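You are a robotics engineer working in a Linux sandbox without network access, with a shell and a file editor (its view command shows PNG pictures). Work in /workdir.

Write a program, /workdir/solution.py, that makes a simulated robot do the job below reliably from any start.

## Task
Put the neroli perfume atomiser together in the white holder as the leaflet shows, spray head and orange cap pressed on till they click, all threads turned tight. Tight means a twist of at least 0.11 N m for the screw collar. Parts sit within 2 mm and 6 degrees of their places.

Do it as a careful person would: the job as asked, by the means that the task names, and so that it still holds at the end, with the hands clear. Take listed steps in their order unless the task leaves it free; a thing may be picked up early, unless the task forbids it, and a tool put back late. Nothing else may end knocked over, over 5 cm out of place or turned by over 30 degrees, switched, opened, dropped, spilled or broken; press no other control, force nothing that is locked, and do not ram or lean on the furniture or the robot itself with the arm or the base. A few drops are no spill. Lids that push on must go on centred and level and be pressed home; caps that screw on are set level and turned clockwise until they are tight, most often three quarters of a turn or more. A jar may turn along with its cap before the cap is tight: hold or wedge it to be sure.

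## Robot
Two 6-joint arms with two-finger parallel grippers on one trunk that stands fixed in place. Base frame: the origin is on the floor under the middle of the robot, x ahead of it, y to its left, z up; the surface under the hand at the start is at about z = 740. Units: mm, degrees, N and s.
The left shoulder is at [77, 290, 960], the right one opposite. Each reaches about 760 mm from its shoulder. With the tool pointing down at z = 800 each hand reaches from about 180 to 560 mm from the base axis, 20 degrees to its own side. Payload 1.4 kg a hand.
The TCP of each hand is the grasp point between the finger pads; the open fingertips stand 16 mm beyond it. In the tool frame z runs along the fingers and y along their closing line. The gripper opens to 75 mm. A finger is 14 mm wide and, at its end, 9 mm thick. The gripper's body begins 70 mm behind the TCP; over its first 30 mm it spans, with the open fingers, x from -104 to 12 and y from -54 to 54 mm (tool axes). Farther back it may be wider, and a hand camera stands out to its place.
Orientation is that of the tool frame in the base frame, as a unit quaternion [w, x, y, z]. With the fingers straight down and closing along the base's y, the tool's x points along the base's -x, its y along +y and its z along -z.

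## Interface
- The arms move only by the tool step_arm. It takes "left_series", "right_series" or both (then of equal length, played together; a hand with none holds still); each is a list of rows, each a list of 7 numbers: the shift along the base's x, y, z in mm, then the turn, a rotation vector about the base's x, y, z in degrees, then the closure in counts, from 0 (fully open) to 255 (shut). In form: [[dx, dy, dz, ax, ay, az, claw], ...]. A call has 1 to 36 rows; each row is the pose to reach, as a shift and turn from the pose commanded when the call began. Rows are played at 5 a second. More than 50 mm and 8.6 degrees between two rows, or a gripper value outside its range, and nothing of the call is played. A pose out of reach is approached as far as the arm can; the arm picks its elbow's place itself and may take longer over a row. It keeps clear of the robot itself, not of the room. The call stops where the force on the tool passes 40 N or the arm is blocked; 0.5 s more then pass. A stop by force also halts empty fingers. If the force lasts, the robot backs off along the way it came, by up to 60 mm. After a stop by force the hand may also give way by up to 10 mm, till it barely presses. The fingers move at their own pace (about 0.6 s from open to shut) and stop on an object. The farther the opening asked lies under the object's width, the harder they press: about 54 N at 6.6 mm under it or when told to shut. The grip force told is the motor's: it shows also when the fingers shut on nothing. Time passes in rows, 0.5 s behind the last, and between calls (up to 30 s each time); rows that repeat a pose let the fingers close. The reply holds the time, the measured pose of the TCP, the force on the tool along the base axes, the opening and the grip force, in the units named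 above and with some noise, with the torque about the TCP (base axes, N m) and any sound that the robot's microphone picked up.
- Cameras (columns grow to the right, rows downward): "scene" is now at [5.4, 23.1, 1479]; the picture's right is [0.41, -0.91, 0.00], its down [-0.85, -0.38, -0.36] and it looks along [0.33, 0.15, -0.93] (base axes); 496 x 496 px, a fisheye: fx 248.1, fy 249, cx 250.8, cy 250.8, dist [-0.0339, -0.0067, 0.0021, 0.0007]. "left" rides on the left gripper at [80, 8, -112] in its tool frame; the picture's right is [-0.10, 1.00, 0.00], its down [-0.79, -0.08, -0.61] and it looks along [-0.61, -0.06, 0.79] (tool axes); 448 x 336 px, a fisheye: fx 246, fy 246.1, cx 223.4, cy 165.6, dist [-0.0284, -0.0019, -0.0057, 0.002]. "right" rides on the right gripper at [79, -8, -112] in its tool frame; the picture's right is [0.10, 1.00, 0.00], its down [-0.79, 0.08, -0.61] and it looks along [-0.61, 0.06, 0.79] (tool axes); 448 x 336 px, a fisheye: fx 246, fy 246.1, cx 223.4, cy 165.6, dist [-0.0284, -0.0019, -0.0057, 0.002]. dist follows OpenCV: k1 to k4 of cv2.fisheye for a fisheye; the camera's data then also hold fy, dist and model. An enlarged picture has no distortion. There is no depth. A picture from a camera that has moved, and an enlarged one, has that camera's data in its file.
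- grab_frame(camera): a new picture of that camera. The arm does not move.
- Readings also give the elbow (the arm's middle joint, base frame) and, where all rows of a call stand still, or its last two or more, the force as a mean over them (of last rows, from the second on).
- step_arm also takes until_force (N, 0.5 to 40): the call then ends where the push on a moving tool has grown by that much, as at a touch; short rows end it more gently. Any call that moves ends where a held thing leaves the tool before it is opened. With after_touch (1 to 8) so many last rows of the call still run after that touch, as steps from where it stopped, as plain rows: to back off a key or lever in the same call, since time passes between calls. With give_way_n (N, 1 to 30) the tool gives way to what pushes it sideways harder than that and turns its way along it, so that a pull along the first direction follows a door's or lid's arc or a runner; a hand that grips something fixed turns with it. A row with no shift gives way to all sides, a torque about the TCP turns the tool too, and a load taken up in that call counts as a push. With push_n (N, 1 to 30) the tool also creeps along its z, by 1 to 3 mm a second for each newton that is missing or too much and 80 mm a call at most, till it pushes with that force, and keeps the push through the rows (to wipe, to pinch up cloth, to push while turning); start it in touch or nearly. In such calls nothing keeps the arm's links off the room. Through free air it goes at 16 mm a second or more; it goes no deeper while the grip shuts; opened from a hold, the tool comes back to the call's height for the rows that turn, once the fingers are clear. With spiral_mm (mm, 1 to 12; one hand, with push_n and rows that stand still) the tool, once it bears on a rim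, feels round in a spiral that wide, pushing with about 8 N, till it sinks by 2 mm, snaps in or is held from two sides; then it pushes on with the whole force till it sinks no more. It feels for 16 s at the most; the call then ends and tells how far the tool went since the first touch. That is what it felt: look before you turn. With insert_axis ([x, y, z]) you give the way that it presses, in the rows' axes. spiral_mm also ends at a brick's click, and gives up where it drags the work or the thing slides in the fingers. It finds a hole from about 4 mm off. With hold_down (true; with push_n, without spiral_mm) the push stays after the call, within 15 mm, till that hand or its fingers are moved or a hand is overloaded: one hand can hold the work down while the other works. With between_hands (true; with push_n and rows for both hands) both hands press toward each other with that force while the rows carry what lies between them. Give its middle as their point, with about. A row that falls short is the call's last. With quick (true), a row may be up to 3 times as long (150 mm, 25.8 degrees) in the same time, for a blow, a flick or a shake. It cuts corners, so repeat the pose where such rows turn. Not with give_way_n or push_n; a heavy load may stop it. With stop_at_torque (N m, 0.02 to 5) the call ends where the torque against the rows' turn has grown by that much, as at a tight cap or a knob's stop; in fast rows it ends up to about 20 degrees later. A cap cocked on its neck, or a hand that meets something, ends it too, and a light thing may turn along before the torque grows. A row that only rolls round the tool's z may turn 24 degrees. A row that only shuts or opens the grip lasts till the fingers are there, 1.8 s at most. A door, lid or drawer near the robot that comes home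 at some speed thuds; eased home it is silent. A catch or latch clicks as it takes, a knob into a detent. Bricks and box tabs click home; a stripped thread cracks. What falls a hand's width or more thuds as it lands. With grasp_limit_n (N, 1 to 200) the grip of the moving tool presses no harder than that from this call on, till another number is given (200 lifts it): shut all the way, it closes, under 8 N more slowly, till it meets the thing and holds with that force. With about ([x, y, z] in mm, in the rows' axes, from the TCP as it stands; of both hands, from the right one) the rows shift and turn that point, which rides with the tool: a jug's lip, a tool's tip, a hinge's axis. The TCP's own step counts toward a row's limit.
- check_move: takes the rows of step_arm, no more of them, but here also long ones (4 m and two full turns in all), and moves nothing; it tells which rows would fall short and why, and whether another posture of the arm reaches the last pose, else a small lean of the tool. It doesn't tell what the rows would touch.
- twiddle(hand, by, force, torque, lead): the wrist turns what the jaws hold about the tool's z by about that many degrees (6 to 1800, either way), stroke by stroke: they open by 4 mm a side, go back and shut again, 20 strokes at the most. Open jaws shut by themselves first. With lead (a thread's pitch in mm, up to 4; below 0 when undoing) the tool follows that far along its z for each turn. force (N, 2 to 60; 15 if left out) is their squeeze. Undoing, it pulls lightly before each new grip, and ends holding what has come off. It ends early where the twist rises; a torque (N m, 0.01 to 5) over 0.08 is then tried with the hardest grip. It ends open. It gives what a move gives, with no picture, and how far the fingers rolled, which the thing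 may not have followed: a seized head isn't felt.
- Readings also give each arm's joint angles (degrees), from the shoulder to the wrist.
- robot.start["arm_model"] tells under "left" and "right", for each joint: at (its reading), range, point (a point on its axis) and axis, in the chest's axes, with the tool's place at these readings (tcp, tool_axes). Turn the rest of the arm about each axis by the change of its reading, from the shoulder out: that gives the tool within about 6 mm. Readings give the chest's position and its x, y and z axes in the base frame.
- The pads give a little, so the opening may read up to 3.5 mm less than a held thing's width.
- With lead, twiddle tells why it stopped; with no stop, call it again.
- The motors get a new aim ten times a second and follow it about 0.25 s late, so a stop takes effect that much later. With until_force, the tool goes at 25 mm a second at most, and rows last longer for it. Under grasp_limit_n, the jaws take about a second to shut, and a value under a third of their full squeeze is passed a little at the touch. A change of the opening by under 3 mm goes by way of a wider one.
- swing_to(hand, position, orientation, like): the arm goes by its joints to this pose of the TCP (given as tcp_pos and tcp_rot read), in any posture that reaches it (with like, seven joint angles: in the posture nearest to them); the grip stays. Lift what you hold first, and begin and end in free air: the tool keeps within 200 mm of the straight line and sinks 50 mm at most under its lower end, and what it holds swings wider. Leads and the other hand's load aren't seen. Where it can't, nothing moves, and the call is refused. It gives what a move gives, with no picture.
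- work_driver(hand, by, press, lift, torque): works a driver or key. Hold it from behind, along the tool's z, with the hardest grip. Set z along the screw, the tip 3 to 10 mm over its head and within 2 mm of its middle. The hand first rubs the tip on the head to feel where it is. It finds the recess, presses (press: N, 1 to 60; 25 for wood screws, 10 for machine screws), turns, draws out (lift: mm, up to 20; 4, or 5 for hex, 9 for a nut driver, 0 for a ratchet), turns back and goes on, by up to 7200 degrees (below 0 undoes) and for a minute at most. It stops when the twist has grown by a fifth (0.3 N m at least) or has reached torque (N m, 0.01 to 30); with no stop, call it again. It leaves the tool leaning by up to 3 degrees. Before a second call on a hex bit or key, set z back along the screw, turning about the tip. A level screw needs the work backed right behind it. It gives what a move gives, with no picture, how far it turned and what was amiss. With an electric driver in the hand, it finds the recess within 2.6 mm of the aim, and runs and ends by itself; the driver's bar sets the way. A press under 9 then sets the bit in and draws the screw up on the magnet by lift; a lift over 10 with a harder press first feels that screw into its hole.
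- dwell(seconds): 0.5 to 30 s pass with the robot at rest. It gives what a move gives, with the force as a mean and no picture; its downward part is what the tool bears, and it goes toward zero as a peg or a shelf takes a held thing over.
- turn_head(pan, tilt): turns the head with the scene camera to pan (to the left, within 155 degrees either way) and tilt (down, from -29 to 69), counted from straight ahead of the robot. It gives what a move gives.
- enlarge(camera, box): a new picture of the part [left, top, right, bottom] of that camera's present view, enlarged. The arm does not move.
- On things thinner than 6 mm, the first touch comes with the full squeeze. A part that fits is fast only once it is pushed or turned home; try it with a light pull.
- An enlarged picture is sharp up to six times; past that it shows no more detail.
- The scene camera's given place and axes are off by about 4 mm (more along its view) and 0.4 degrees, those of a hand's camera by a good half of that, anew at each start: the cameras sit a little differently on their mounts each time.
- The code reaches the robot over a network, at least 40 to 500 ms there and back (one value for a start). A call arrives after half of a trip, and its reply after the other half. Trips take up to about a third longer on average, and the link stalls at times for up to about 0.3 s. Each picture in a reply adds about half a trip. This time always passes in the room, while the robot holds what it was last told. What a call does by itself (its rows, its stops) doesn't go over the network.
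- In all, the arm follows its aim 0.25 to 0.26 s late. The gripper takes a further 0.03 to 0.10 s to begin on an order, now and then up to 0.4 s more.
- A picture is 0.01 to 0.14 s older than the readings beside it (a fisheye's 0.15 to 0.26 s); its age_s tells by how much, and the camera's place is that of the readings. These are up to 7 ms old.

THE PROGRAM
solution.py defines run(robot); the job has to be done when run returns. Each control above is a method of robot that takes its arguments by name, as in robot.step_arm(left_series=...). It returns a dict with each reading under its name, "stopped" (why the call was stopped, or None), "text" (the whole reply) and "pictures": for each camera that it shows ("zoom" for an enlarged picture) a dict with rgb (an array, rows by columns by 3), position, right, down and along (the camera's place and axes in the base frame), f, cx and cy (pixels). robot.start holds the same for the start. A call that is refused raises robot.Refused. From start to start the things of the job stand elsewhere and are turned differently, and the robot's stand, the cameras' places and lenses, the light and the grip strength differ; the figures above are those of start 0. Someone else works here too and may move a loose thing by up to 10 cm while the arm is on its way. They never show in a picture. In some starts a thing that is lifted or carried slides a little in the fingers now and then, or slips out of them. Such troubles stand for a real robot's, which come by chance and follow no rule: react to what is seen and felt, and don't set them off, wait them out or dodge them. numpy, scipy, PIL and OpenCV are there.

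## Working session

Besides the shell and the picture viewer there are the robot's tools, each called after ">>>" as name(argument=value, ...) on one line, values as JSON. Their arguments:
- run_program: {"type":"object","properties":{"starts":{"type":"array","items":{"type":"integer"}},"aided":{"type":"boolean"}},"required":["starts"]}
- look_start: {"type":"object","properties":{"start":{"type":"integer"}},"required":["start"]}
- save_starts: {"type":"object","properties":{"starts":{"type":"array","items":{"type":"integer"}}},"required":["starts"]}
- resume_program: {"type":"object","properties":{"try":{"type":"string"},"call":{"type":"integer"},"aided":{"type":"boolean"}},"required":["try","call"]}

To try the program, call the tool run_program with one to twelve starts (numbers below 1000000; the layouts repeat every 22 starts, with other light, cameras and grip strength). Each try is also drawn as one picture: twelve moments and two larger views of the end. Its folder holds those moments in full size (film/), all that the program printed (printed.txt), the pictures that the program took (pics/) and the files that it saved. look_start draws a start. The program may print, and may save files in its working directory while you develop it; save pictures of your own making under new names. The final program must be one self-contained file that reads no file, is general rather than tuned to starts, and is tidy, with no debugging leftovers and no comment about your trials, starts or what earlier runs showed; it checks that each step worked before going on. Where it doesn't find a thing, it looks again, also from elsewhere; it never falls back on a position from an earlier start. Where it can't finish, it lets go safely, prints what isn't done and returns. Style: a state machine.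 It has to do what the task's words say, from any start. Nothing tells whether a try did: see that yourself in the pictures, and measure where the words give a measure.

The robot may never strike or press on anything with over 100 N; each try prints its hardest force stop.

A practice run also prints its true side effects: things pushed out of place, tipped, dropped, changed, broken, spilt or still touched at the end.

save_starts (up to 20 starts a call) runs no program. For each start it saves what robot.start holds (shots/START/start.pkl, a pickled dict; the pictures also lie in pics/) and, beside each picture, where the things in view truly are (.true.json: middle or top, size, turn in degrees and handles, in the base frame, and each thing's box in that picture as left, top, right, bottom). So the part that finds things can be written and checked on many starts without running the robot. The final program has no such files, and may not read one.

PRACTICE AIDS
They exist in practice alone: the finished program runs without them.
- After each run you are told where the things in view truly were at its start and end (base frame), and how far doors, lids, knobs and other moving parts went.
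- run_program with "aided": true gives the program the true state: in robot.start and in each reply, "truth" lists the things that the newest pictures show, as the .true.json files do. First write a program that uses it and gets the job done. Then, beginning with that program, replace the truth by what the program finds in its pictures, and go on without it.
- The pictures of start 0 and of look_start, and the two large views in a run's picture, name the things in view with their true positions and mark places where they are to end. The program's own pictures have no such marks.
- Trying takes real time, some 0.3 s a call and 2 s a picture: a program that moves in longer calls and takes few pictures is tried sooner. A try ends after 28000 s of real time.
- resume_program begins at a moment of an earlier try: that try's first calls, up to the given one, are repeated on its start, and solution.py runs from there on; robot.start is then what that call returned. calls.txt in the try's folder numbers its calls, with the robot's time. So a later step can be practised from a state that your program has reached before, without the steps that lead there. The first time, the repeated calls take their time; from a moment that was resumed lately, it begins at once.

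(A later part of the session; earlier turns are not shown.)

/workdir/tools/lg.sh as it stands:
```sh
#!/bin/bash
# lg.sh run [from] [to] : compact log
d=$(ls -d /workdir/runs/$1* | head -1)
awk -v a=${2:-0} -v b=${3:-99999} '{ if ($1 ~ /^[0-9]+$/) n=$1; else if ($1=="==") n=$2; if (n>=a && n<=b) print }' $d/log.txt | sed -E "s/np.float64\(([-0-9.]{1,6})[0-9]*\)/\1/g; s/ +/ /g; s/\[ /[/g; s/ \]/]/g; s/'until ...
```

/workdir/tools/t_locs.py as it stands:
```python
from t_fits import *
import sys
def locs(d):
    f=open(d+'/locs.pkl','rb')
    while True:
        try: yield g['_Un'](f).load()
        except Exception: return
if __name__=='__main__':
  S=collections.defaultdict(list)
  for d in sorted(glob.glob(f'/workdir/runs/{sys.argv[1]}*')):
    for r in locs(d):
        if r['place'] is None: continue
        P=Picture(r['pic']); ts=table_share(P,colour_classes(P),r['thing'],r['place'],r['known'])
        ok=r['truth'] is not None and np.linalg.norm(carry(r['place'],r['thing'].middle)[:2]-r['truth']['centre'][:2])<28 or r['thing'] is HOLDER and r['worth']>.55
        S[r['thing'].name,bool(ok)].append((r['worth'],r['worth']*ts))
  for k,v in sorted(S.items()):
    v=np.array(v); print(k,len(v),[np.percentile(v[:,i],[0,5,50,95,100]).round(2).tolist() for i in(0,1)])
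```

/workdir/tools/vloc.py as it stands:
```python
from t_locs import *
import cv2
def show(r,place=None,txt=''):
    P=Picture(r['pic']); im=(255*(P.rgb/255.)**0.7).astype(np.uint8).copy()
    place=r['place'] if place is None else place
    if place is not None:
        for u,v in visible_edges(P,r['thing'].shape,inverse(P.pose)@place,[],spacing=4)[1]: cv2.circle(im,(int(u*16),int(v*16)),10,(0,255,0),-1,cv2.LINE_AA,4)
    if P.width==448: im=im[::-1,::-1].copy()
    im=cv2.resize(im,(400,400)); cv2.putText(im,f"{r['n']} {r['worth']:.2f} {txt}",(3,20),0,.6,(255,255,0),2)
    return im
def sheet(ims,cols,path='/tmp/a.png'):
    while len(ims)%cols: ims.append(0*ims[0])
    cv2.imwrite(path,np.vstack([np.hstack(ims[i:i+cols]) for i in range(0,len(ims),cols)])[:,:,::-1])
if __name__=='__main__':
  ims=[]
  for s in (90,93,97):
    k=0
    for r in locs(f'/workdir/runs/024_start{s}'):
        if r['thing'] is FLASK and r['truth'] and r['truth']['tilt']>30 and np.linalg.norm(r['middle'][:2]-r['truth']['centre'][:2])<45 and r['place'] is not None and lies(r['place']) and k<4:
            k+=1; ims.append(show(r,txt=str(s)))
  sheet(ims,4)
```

```bash
cd /workdir; tools/py tools/nar.py 025_start113 40 800| cut -c1-170 | grep -v "^back_off" | head -80
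```

```text
carry@44 | DROP flask [424.8 -211.8 824.6] 0.00
   TROUBLE the flask slipped in the fingers
regain@50 survey@54 | 66 loc (([499.7 -157.9 763.9]) 46 89) 0.49 ([498 -159 766] 165 86)
. plan@68 | plan (170.6 'right' G(0 15) 89 13.7 ([380. -220])) tilt 88.7
approach@69 | 72 loc (([497.2 -152.4 765.3]) 48 87) 0.70 ([498 -159 766] 165 86)
   TROUBLE the right hand met something on its way
regain@77 survey@81 | 87 loc (([502.4 -159.5 764.3]) 45 88) 0.31 ([500 -160 766] 165 86)
   96 loc (([502  -159.6 764.2]) 45 88) 0.31 ([500 -160 766] 165 86)
. search@97 | 103 loc (([498.2 -155.1 763.6]) 48 90) 0.58 ([500 -160 766] 165 86)
   104 loc (([689  -241.3 762.7]) 29 89) 0.38 ([500 -160 766] 165 86)
. plan@105 | plan (174.8 'right' G(0 51) -70.6 50 ([380. -420])) tilt 89.6
approach@105 | 107 loc (([502  -156.3 765.5]) 48 94) 0.71 ([500 -160 766] 165 86)
   TROUBLE the right hand was stopped on its way
regain@111 survey@115.. search@129.. search@139 inspect@139 verify@140 | placed flask None
survey@143.. search@156 | 160 loc (([201.3 -760  765.6]) -87 85) 0.36 ([503 -167 767] 165 86)
   161 loc (([710.5 -140  764.3]) 1 88) 0.31 ([503 -167 767] 165 86)
.. search@167... search@177 | 181 loc (([500  -168.1 763.8]) 58 91) 0.57 ([503 -167 767] 165 86)
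.. plan@183 | plan (174.6 'right' G(0 8) 59.5 9 ([300. -260])) tilt 91
approach@183 | 186 loc (([500.7 -160.7 763.1]) 59 88) 0.62 ([503 -167 767] 165 86)
   TROUBLE the right hand met something on its way
regain@191 survey@195.. search@210 inspect@210 verify@212 | placed flask None
survey@215.. search@228 | 233 loc (([498.6 -159.2 763.4]) 59 89) 0.50 ([502 -167 766] 165 87)
   234 loc (([663.1 -211.4 763.5]) 30 88) 0.33 ([502 -167 766] 165 87)
. plan@235 | plan (178.4 'right' G(0 35) -93.4 33.6 ([420. -420])) tilt 88.6
approach@235 | 237 loc (([502.7 -159.5 763.4]) 58 89) 0.59 ([502 -167 766] 165 87)
   TROUBLE the right hand met something on its way
regain@241 survey@245 | 250 loc (([499.8 -161.8 765.5]) 59 87) 0.37 ([502 -164 765] 149 90)
   259 loc (([504.7 -162.6 765.3]) 56 94) 0.40 ([502 -164 765] 149 90)
. plan@260 | plan (180.8 'right' G(0 0 sh) 34.5 4.4 ([300. -260])) tilt 94.4
approach@261 | 265 loc (([499.6 -160.6 766]) 58 96) 0.48 ([502 -164 765] 149 90)
   TROUBLE the right hand met something on its way
regain@271 survey@275 | 282 loc (([505.7 -163.6 762.9]) 54 98) 0.41 ([502 -164 765] 149 90)
plan@290 | plan (185.7 'right' G(0 40) -70.6 48.2 ([380. -420])) tilt 98.2
approach@291 | 294 loc (([498.3 -155.8 763.6]) 60 90) 0.61 ([502 -164 765] 149 90)
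grasp@299 set_down@312 | set down (739.1 794.2) 82
survey@329 | 334 loc (([377  -416.3 762.8]) -71 90) 0.54 ([378 -418 762] -71 90)
plan@343 | plan (24.4 'right' G(0 -26) 39.7 50 ([500. -380])) tilt 90
approach@344 | 348 loc (([373.8 -419.1 762.5]) -70 90) 0.63 ([378 -418 762] -71 90)
grasp@354 set_down@366 | set down (737.8 828.3) 15.2
survey@383 | 389 loc (([491  -386.7 780.5]) 39 0) 0.70 ([492 -388 780] -141 0)
plan@397 | plan (6.2 'right' G(270 35) -45 35 None) tilt 0.00
approach@398 | 400 loc (([493.7 -387.7 780.5]) 39 0) 0.73 ([492 -388 780] -141 0)
grasp@405 carry@420 insert@425 judge@436 | inserted 2.1 [0.40 -2 -19.1 -1.3 0.10 -0.20] pump [198.3 -0.20]
release@438 verify@443 | placed flask -19.6
survey@445 | 450 loc (([560.8 -173.5 797]) 74 0) 0.91 ([562 -174 797] -103 0)
plan@457 | plan (3 'right' G(300 29) 0 29 None) tilt 0.00
approach@458 grasp@465 carry@476 | DROP pump [507.2 -155.5 966.3] 0.00
   TROUBLE the pump slipped in the fingers
regain@482 survey@485. | 498 loc (([511.1 -98.4 748]) -108 90) 0.78 ([513 -99 745] -13 84)
plan@498 | plan (33.1 'right' G(180 35) 16.7 34.9 ([460. -180])) tilt 90.1
approach@499. | TROUBLE what was taken for the pump is something else
regain@502 survey@505. | 518 loc (([511.1 -98.4 748.1]) -108 90) 0.75 ([513 -99 745] -13 84)
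plan@518 | plan (39.1 'right' G(180 40) 16.7 39.9 ([460. -180])) tilt 90.1
approach@518. | TROUBLE what was taken for the pump is something else
regain@521 survey@524. | 537 loc (([511.1 -98.4 748.1]) -108 90) 0.77 ([513 -99 745] -13 84)
search@537.. | 544 loc (([508.6 -98.2 751.2]) -111 86) 0.48 ([513 -99 745] -13 84)
   545 loc (([572.3 -105.9 754.1]) -111 82) 0.36 ([513 -99 745] -13 84)
. | 547 loc (([630.8 -103.8 752.3]) -129 84) 0.31 ([513 -99 745] -13 84)
. | 553 loc (([510.7 -98.5 748.6]) -108 89) 0.76 ([513 -99 745] -13 84)
search@553. | 559 loc (([508.8 -98.2 748.5]) -110 89) 0.49 ([513 -99 745] -13 84)
   560 loc (([649.7 -80.5 748.8]) 10 91) 0.43 ([513 -99 745] -13 84)
.. | 567 loc (([511  -98.2 748.2]) -108 90) 0.76 ([513 -99 745] -13 84)
search@567 inspect@567 verify@568 | placed pump None
survey@571. | 583 loc (([511.1 -98.4 748.1]) -108 90) 0.78 ([513 -99 745] -13 84)
search@583. | 588 loc (([501.1 -97.6 749.4]) -103 88) 0.55 ([513 -99 745] -13 84)
   589 loc (([692  -130.3 748.1]) -133 90) 0.31 ([513 -99 745] -13 84)
. | 591 loc (([498.6 -98.7 751.3]) -107 86) 0.64 ([513 -99 745] -13 84)
. | 597 loc (([511.1 -98.3 748.1]) -108 90) 0.77 ([513 -99 745] -13 84)
search@597. | 602 loc (([509.2 -99.6 748.3]) -110 90) 0.48 ([513 -99 745] -13 84)
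. | 604 loc (([650.5 -82.7 749.2]) 10 92) 0.43 ([513 -99 745] -13 84)
   605 loc (([508.4 -97.4 748.6]) -106 91) 0.69 ([513 -99 745] -13 84)
. | 611 loc (([511  -98.3 748.1]) -108 90) 0.77 ([513 -99 745] -13 84)
search@611...... | 625 loc (([511.1 -98.4 748]) -108 90) 0.76 ([513 -99 745] -13 84)
search@625 inspect@625 verify@626 | placed pump 57
plan@629 | plan (1 'right' G(312 15) 357 15 None) tilt 0.00
approach@629 grasp@634 | TROUBLE the pump isn't on the work
regain@641 survey@645. | 657 loc (([511.1 -98.4 748.1]) -108 90) 0.77 ([513 -99 745] -13 84)
search@657... | 666 loc (([633.3 -108.8 751.8]) -123 85) 0.46 ([513 -99 745] -13 84)
. | 668 loc (([687.7 -195.2 748.5]) -139 91) 0.32 ([513 -99 745] -13 84)
. | 674 loc (([511.1 -98.3 748.1]) -108 90) 0.78 ([513 -99 745] -13 84)
```

```bash
cd /workdir; cat > /tmp/v2.py <<'E'
from vloc import *
want=[('104',110),('104',248),('104',531),('104',534),('105',128),('105',135),('105',182),('105',193),('106',528),('106',740),('113',72),('113',66)]
ims=[]
for s,n in want:
    for r in locs(f'/workdir/runs/025_start{s}'):
        if r['n']==n: ims.append(show(r,txt=s)); break
sheet(ims,4)
E
tools/py /tmp/v2.py; tools/lg.sh 025_start104 85 98 | cut -c1-170; tools/lg.sh 025_start104 124 136 | cut -c1-170;  tools/lg.sh 025_start104 219 237 | cut -c1-170 | tail -12
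```

```text
 85 fit flask s=0.82 n=339 d=[-0.3 0. -0.8 0.1 0.6 -0.] sig=[2. 3.2 3.3 2.1 1.2 1.2] f=575 dist=161
== 85 grasp flask t=252 rss=268 cpu=42
 86 r 2x[-0.3 -1.9 -7. -0.2 0.1 -0.2 105.4] {uf: 12} -> [461.4 -335. 801.8] F[-1. 0.6 -0.1] T[0.0, 0.03, -0.01] w44.9 g0.0
 87 r 2x[-0. 0.4 -6.9 0. -0. 0.1 105.4] {uf: 12} -> [461.8 -335.1 795.5] F[-0.6 -0.2 0.] T[0.04, 0.0, 0.0] w44.9 g0.1
 88 r 2x[-0.1 0.4 -6.3 0. 0. 0. 105.4] {uf: 12} -> [461.1 -334.7 788.9] F[0.9 -0.2 0.7] T[0.02, 0.0, 0.02] w44.9 g0.1
 89 r 1x[0.2 0. -2.9 0. -0. -0. 105.4] {uf: 12} -> [461.1 -334.6 786.7] F[-0.2 -0.6 0.2] T[0.0, 0.02, -0.02] w44.9 g0.0
at grasp [0.1 0.7 -0.3 -0.2 0.1 0.]
 90 r 3x[0. 0. 0. 0. 0. 0. 255.] {'grasp_limit_n': 35} -> [461.7 -335.5 786.1] F[-0.4 0.9 0.9] T[-0.03, 0.02, -0.04] w29.4 g30.9
 91 fit flask s=0.81 n=280 d=[-1. -0.1 0.1 -0.3 0.7 0.1] sig=[4.1 1.3 3.1 1.2 4. 1.2] f=586 dist=140
 92 r 2x[2.9 -0.5 15.8 -0.2 -0.8 0.1 255.] -> [460.1 -335.2 792.7] F[1.8 0.2 -1.2] T[0.04, 0.01, 0.0] w29.4 g30.8
 93 r 2x[0.9 0.2 6.5 0.1 -0.2 -0.1 255.] -> [459.5 -335.2 798.5] F[0. 0.6 -2.2] T[0.0, -0.01, 0.03] w29.4 g31.1
== 93 set_down flask t=263 rss=268 cpu=43
 94 r 8x[-2.9 0.3 96.9 -0. 0.3 0. 255.] -> [459.1 -333.8 894.8] F[-1.7 0.7 -2.] T[-0.05, -0.05, -0.04] w29.4 g31.0
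 95 r 17x[-164.9 120. -2.7 1.8 -0.7 -1.8 255.] -> [322.5 -224.2 899.2] F[-0.3 -0.1 0.8] T[0.03, -0.02, 0.02] w0.1 g13.5 stopped in row 15 (right hand): the held thing lef
TROUBLE the flask slipped in the fingers
== 95 regain flask t=270 rss=268 cpu=43
 96 r 3x[0. 0. 0. 0. 0. 0. 207.1] -> [322.6 -224.1 899.6] F[-0.7 -0.2 0.6] T[-0.04, 0.01, -0.01] w13.9 g0.0
 97 r 2x[1.9 0.6 16.3 0.2 -0.9 0.1 207.1] -> [324.6 -223.9 913.3] F[-1.2 -0.9 -1.7] T[0.0, -0.05, -0.01] w13.9 g0.1
 98 r 2x[-0.5 0.3 8.7 0. 0.3 -0. 207.1] -> [324.1 -223.3 922.8] F[-1.3 -0.4 -0.6] T[0.02, -0.03, -0.02] w13.9 g0.1
== 98 survey flask t=273 rss=268 cpu=43
 124 fit flask s=0.72 n=451 d=[1.8 0.6 0.4 -0.1 -0.2 -0.1] sig=[3.3 2.7 3.7 1.1 2.1 1.2] f=575 dist=191
== 124 grasp flask t=424 rss=270 cpu=66
 125 r 2x[0.8 -2. -5.3 -0.1 -0.1 -0.1 57.8] {uf: 12} -> [400.5 -120.6 791.2] F[0.4 0.2 0.3] T[-0.01, 0.07, -0.06] w57.3 g0.1
 126 r 2x[2.4 1.6 -4.4 0.2 -0.4 0.1 57.8] {uf: 12} -> [401.8 -120.1 785.1] F[0.1 0.1 1.8] T[0.02, 0.01, -0.02] w57.3 g0.0
 127 r 2x[-2.6 -0.6 -7.6 -0.2 0.3 0.1 57.8] {uf: 12} -> [400.5 -119.9 779.5] F[0.5 0. 0.4] T[0.01, 0.0, -0.02] w57.3 g0.0
 128 r 2x[2.6 0.9 -3.9 0.2 -0.3 -0.1 57.8] {uf: 12} -> [401.1 -119.7 773.6] F[-0.5 -0.8 -0.4] T[0.01, -0.01, 0.02] w57.3 g0.1
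 129 r 2x[0. -0.2 -5.9 -0. -0. -0. 57.8] {uf: 12} -> [401.6 -120.7 767.4] F[-0.2 -1.3 1.6] T[-0.01, 0.0, 0.02] w57.3 g0.0
 130 r 2x[-0.4 0.7 -6.2 0. 0. 0.1 57.8] {uf: 12} -> [401.6 -120. 761.9] F[0.2 -0.5 0.2] T[-0.02, 0.04, 0.01] w57.3 g0.1
 131 r 1x[-1.1 -0.4 -1.7 -0.1 0.1 0.1 57.8] {uf: 12} -> [402. -119.9 760.8] F[1.4 0.2 1.1] T[-0.03, 0.03, 0.0] w57.3 g0.0
at grasp [-0.8 -0.3 0.2 -0. -0.1 0.]
 132 r 3x[0. 0. 0. 0. 0. 0. 255.] {'grasp_limit_n': 35} -> [401.9 -120. 760.9] F[0.6 0. -0.3] T[0.05, 0.05, -0.03] w43.5 g32.7
 133 fit flask s=0.63 n=323 d=[-0.2 -1.3 0.3 -0.7 0.1 -0.1] sig=[1.2 4. 2.8 4. 1.2 1.2] f=754 dist=185
 134 r 2x[0.4 0.1 13.1 0.1 -0.2 -0.2 255.] -> [397.8 -121.8 768.6] F[-0.5 0.2 0.] T[-0.02, 0.0, 0.02] w44.2 g0.2
TROUBLE the flask slipped in the fingers
== 134 regain flask t=445 rss=270 cpu=67
 135 r 3x[0. 0. 0. 0. 0. 0. 57.1] -> [398. -121.7 768.6] F[0. 0.6 -0.7] T[-0.03, 0.03, 0.01] w58.6 g0.0
 136 r 2x[-1.4 -0.7 9.1 -0.2 0.5 -0.4 57.1] -> [400.8 -120.3 780.9] F[-0.2 0. -1.9] T[0.02, -0.05, 0.03] w58.6 g0.1
 230 r 3x[0. 0. 0. 0. 0. 0. 255.] {'grasp_limit_n': 35} -> [344.2 -386.8 787.5] F[0.8 0.6 0.7] T[-0.02, 0.02, -0.02] w43.3 g33.7
 231 fit flask s=0.79 n=506 d=[0. -0.2 0.1 0.6 0. -0.2] sig=[1.3 4.2 3. 4. 1.2 1.2] f=678 dist=182
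 232 r 2x[2. -2.7 13.9 -0.3 -0.6 0. 255.] -> [343.5 -387.8 795.5] F[-0.9 0.4 -1.2] T[0.01, -0.01, -0.04] w43.3 g33.2
 233 r 2x[0.4 0.7 5.5 0.2 -0.1 0.2 255.] -> [343.6 -387.4 800.3] F[-0.2 -0.3 -2.1] T[-0.01, -0.02, -0.05] w43.3 g33.7
== 233 carry flask t=726 rss=271 cpu=100
 234 r 5x[-0.7 0.1 53.3 -0. 0. -0. 255.] -> [345.3 -387.7 857.3] F[0.2 -0.7 0.] T[0.01, -0.02, -0.02] w8.4 g0.1 stopped in row 5 (right hand): the held thing left the too
TROUBLE the flask slipped in the fingers
== 234 regain flask t=728 rss=271 cpu=100
 235 r 3x[0. 0. 0. 0. 0. 0. 178.8] -> [345.2 -388.1 857.5] F[-0.5 -0.4 -1.1] T[-0.01, 0.01, -0.01] w22.2 g0.0
 236 r 2x[0.9 -1.8 14.3 -0.5 -0.8 0. 178.8] -> [345.4 -389. 869.4] F[-0.4 -0.3 -0.9] T[-0.01, -0.05, 0.02] w22.2 g0.0
 237 r 4x[0.4 0.8 20.7 0.1 -0. 0. 178.8] -> [346.1 -389.3 890.4] F[-0.6 0.4 0.3] T[-0.01, -0.04, -0.01] w22.2 g0.1
== 237 survey flask t=731 rss=271 cpu=100Traceback (most recent call last):
  File "/tmp/v2.py", line 7, in <module>
    sheet(ims,4)
    ~~~~~^^^^^^^
  File "/workdir/tools/vloc.py", line 13, in sheet
    cv2.imwrite(path,np.vstack([np.hstack(ims[i:i+cols]) for i in range(0,len(ims),cols)])[:,:,::-1])
                     ~~~~~~~~~^^^^^^^^^^^^^^^^^^^^^^^^^^^^^^^^^^^^^^^^^^^^^^^^^^^^^^^^^^^^
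    return _nx.concatenate(arrs, 0, dtype=dtype, casting=casting)
           ~~~~~~~~~~~~~~~^^^^^^^^^^^^^^^^^^^^^^^^^^^^^^^^^^^^^^^
ValueError: need at least one array to concatenate
```

View /tmp/a.png

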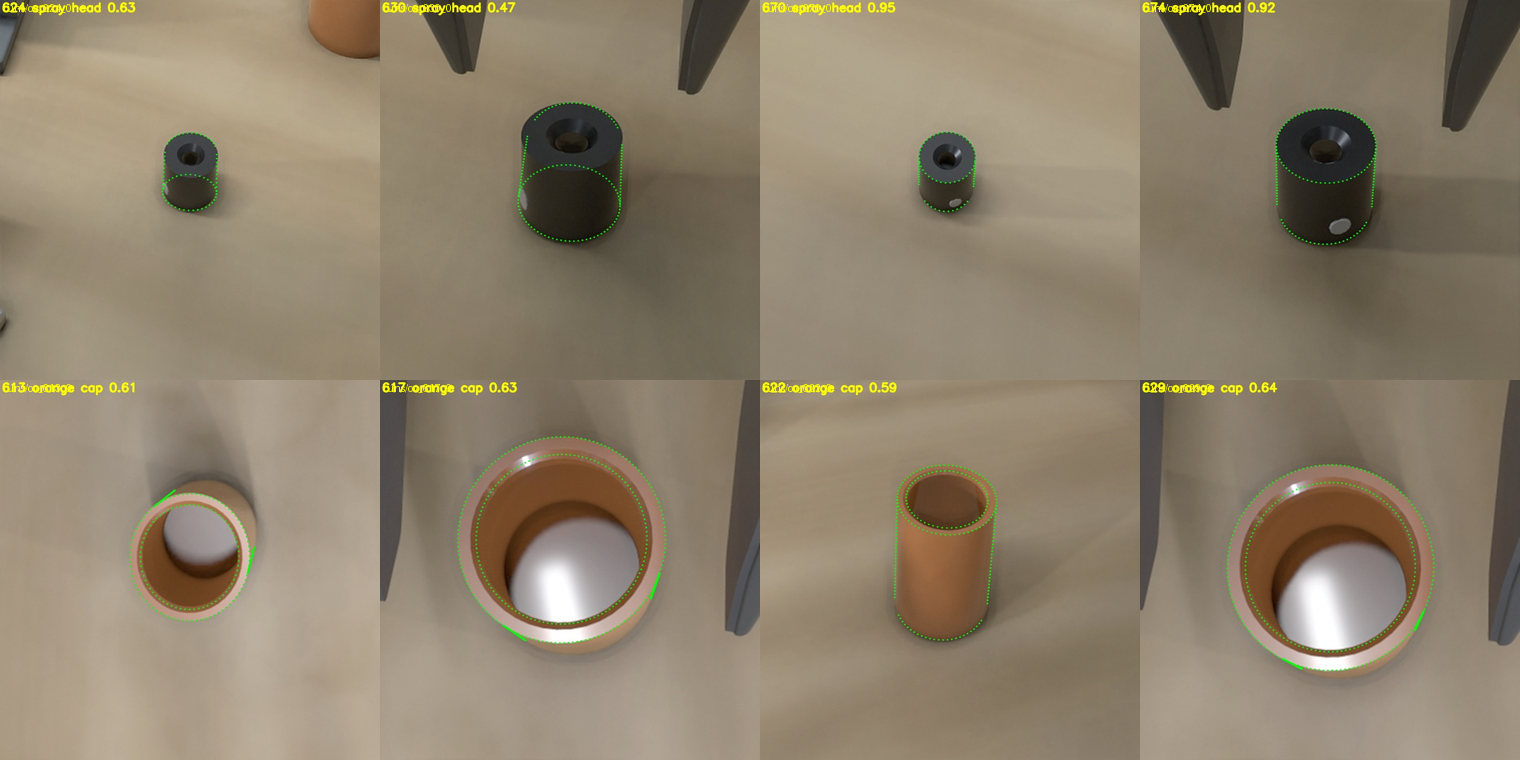

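```bash
cd /workdir; ls; wc -l src/*.py
```

```text
__pycache__
data
exp
pics
runs
shots
solution.py
src
start0
tools
   111 src/a_geom.py
   258 src/b_vision.py
    86 src/c_arm.py
   131 src/d_parts.py
   320 src/e_survey.py
   328 src/f_hand.py
   277 src/g_plan.py
   553 src/h_job.py
    10 src/i_run.py
  2074 total
```

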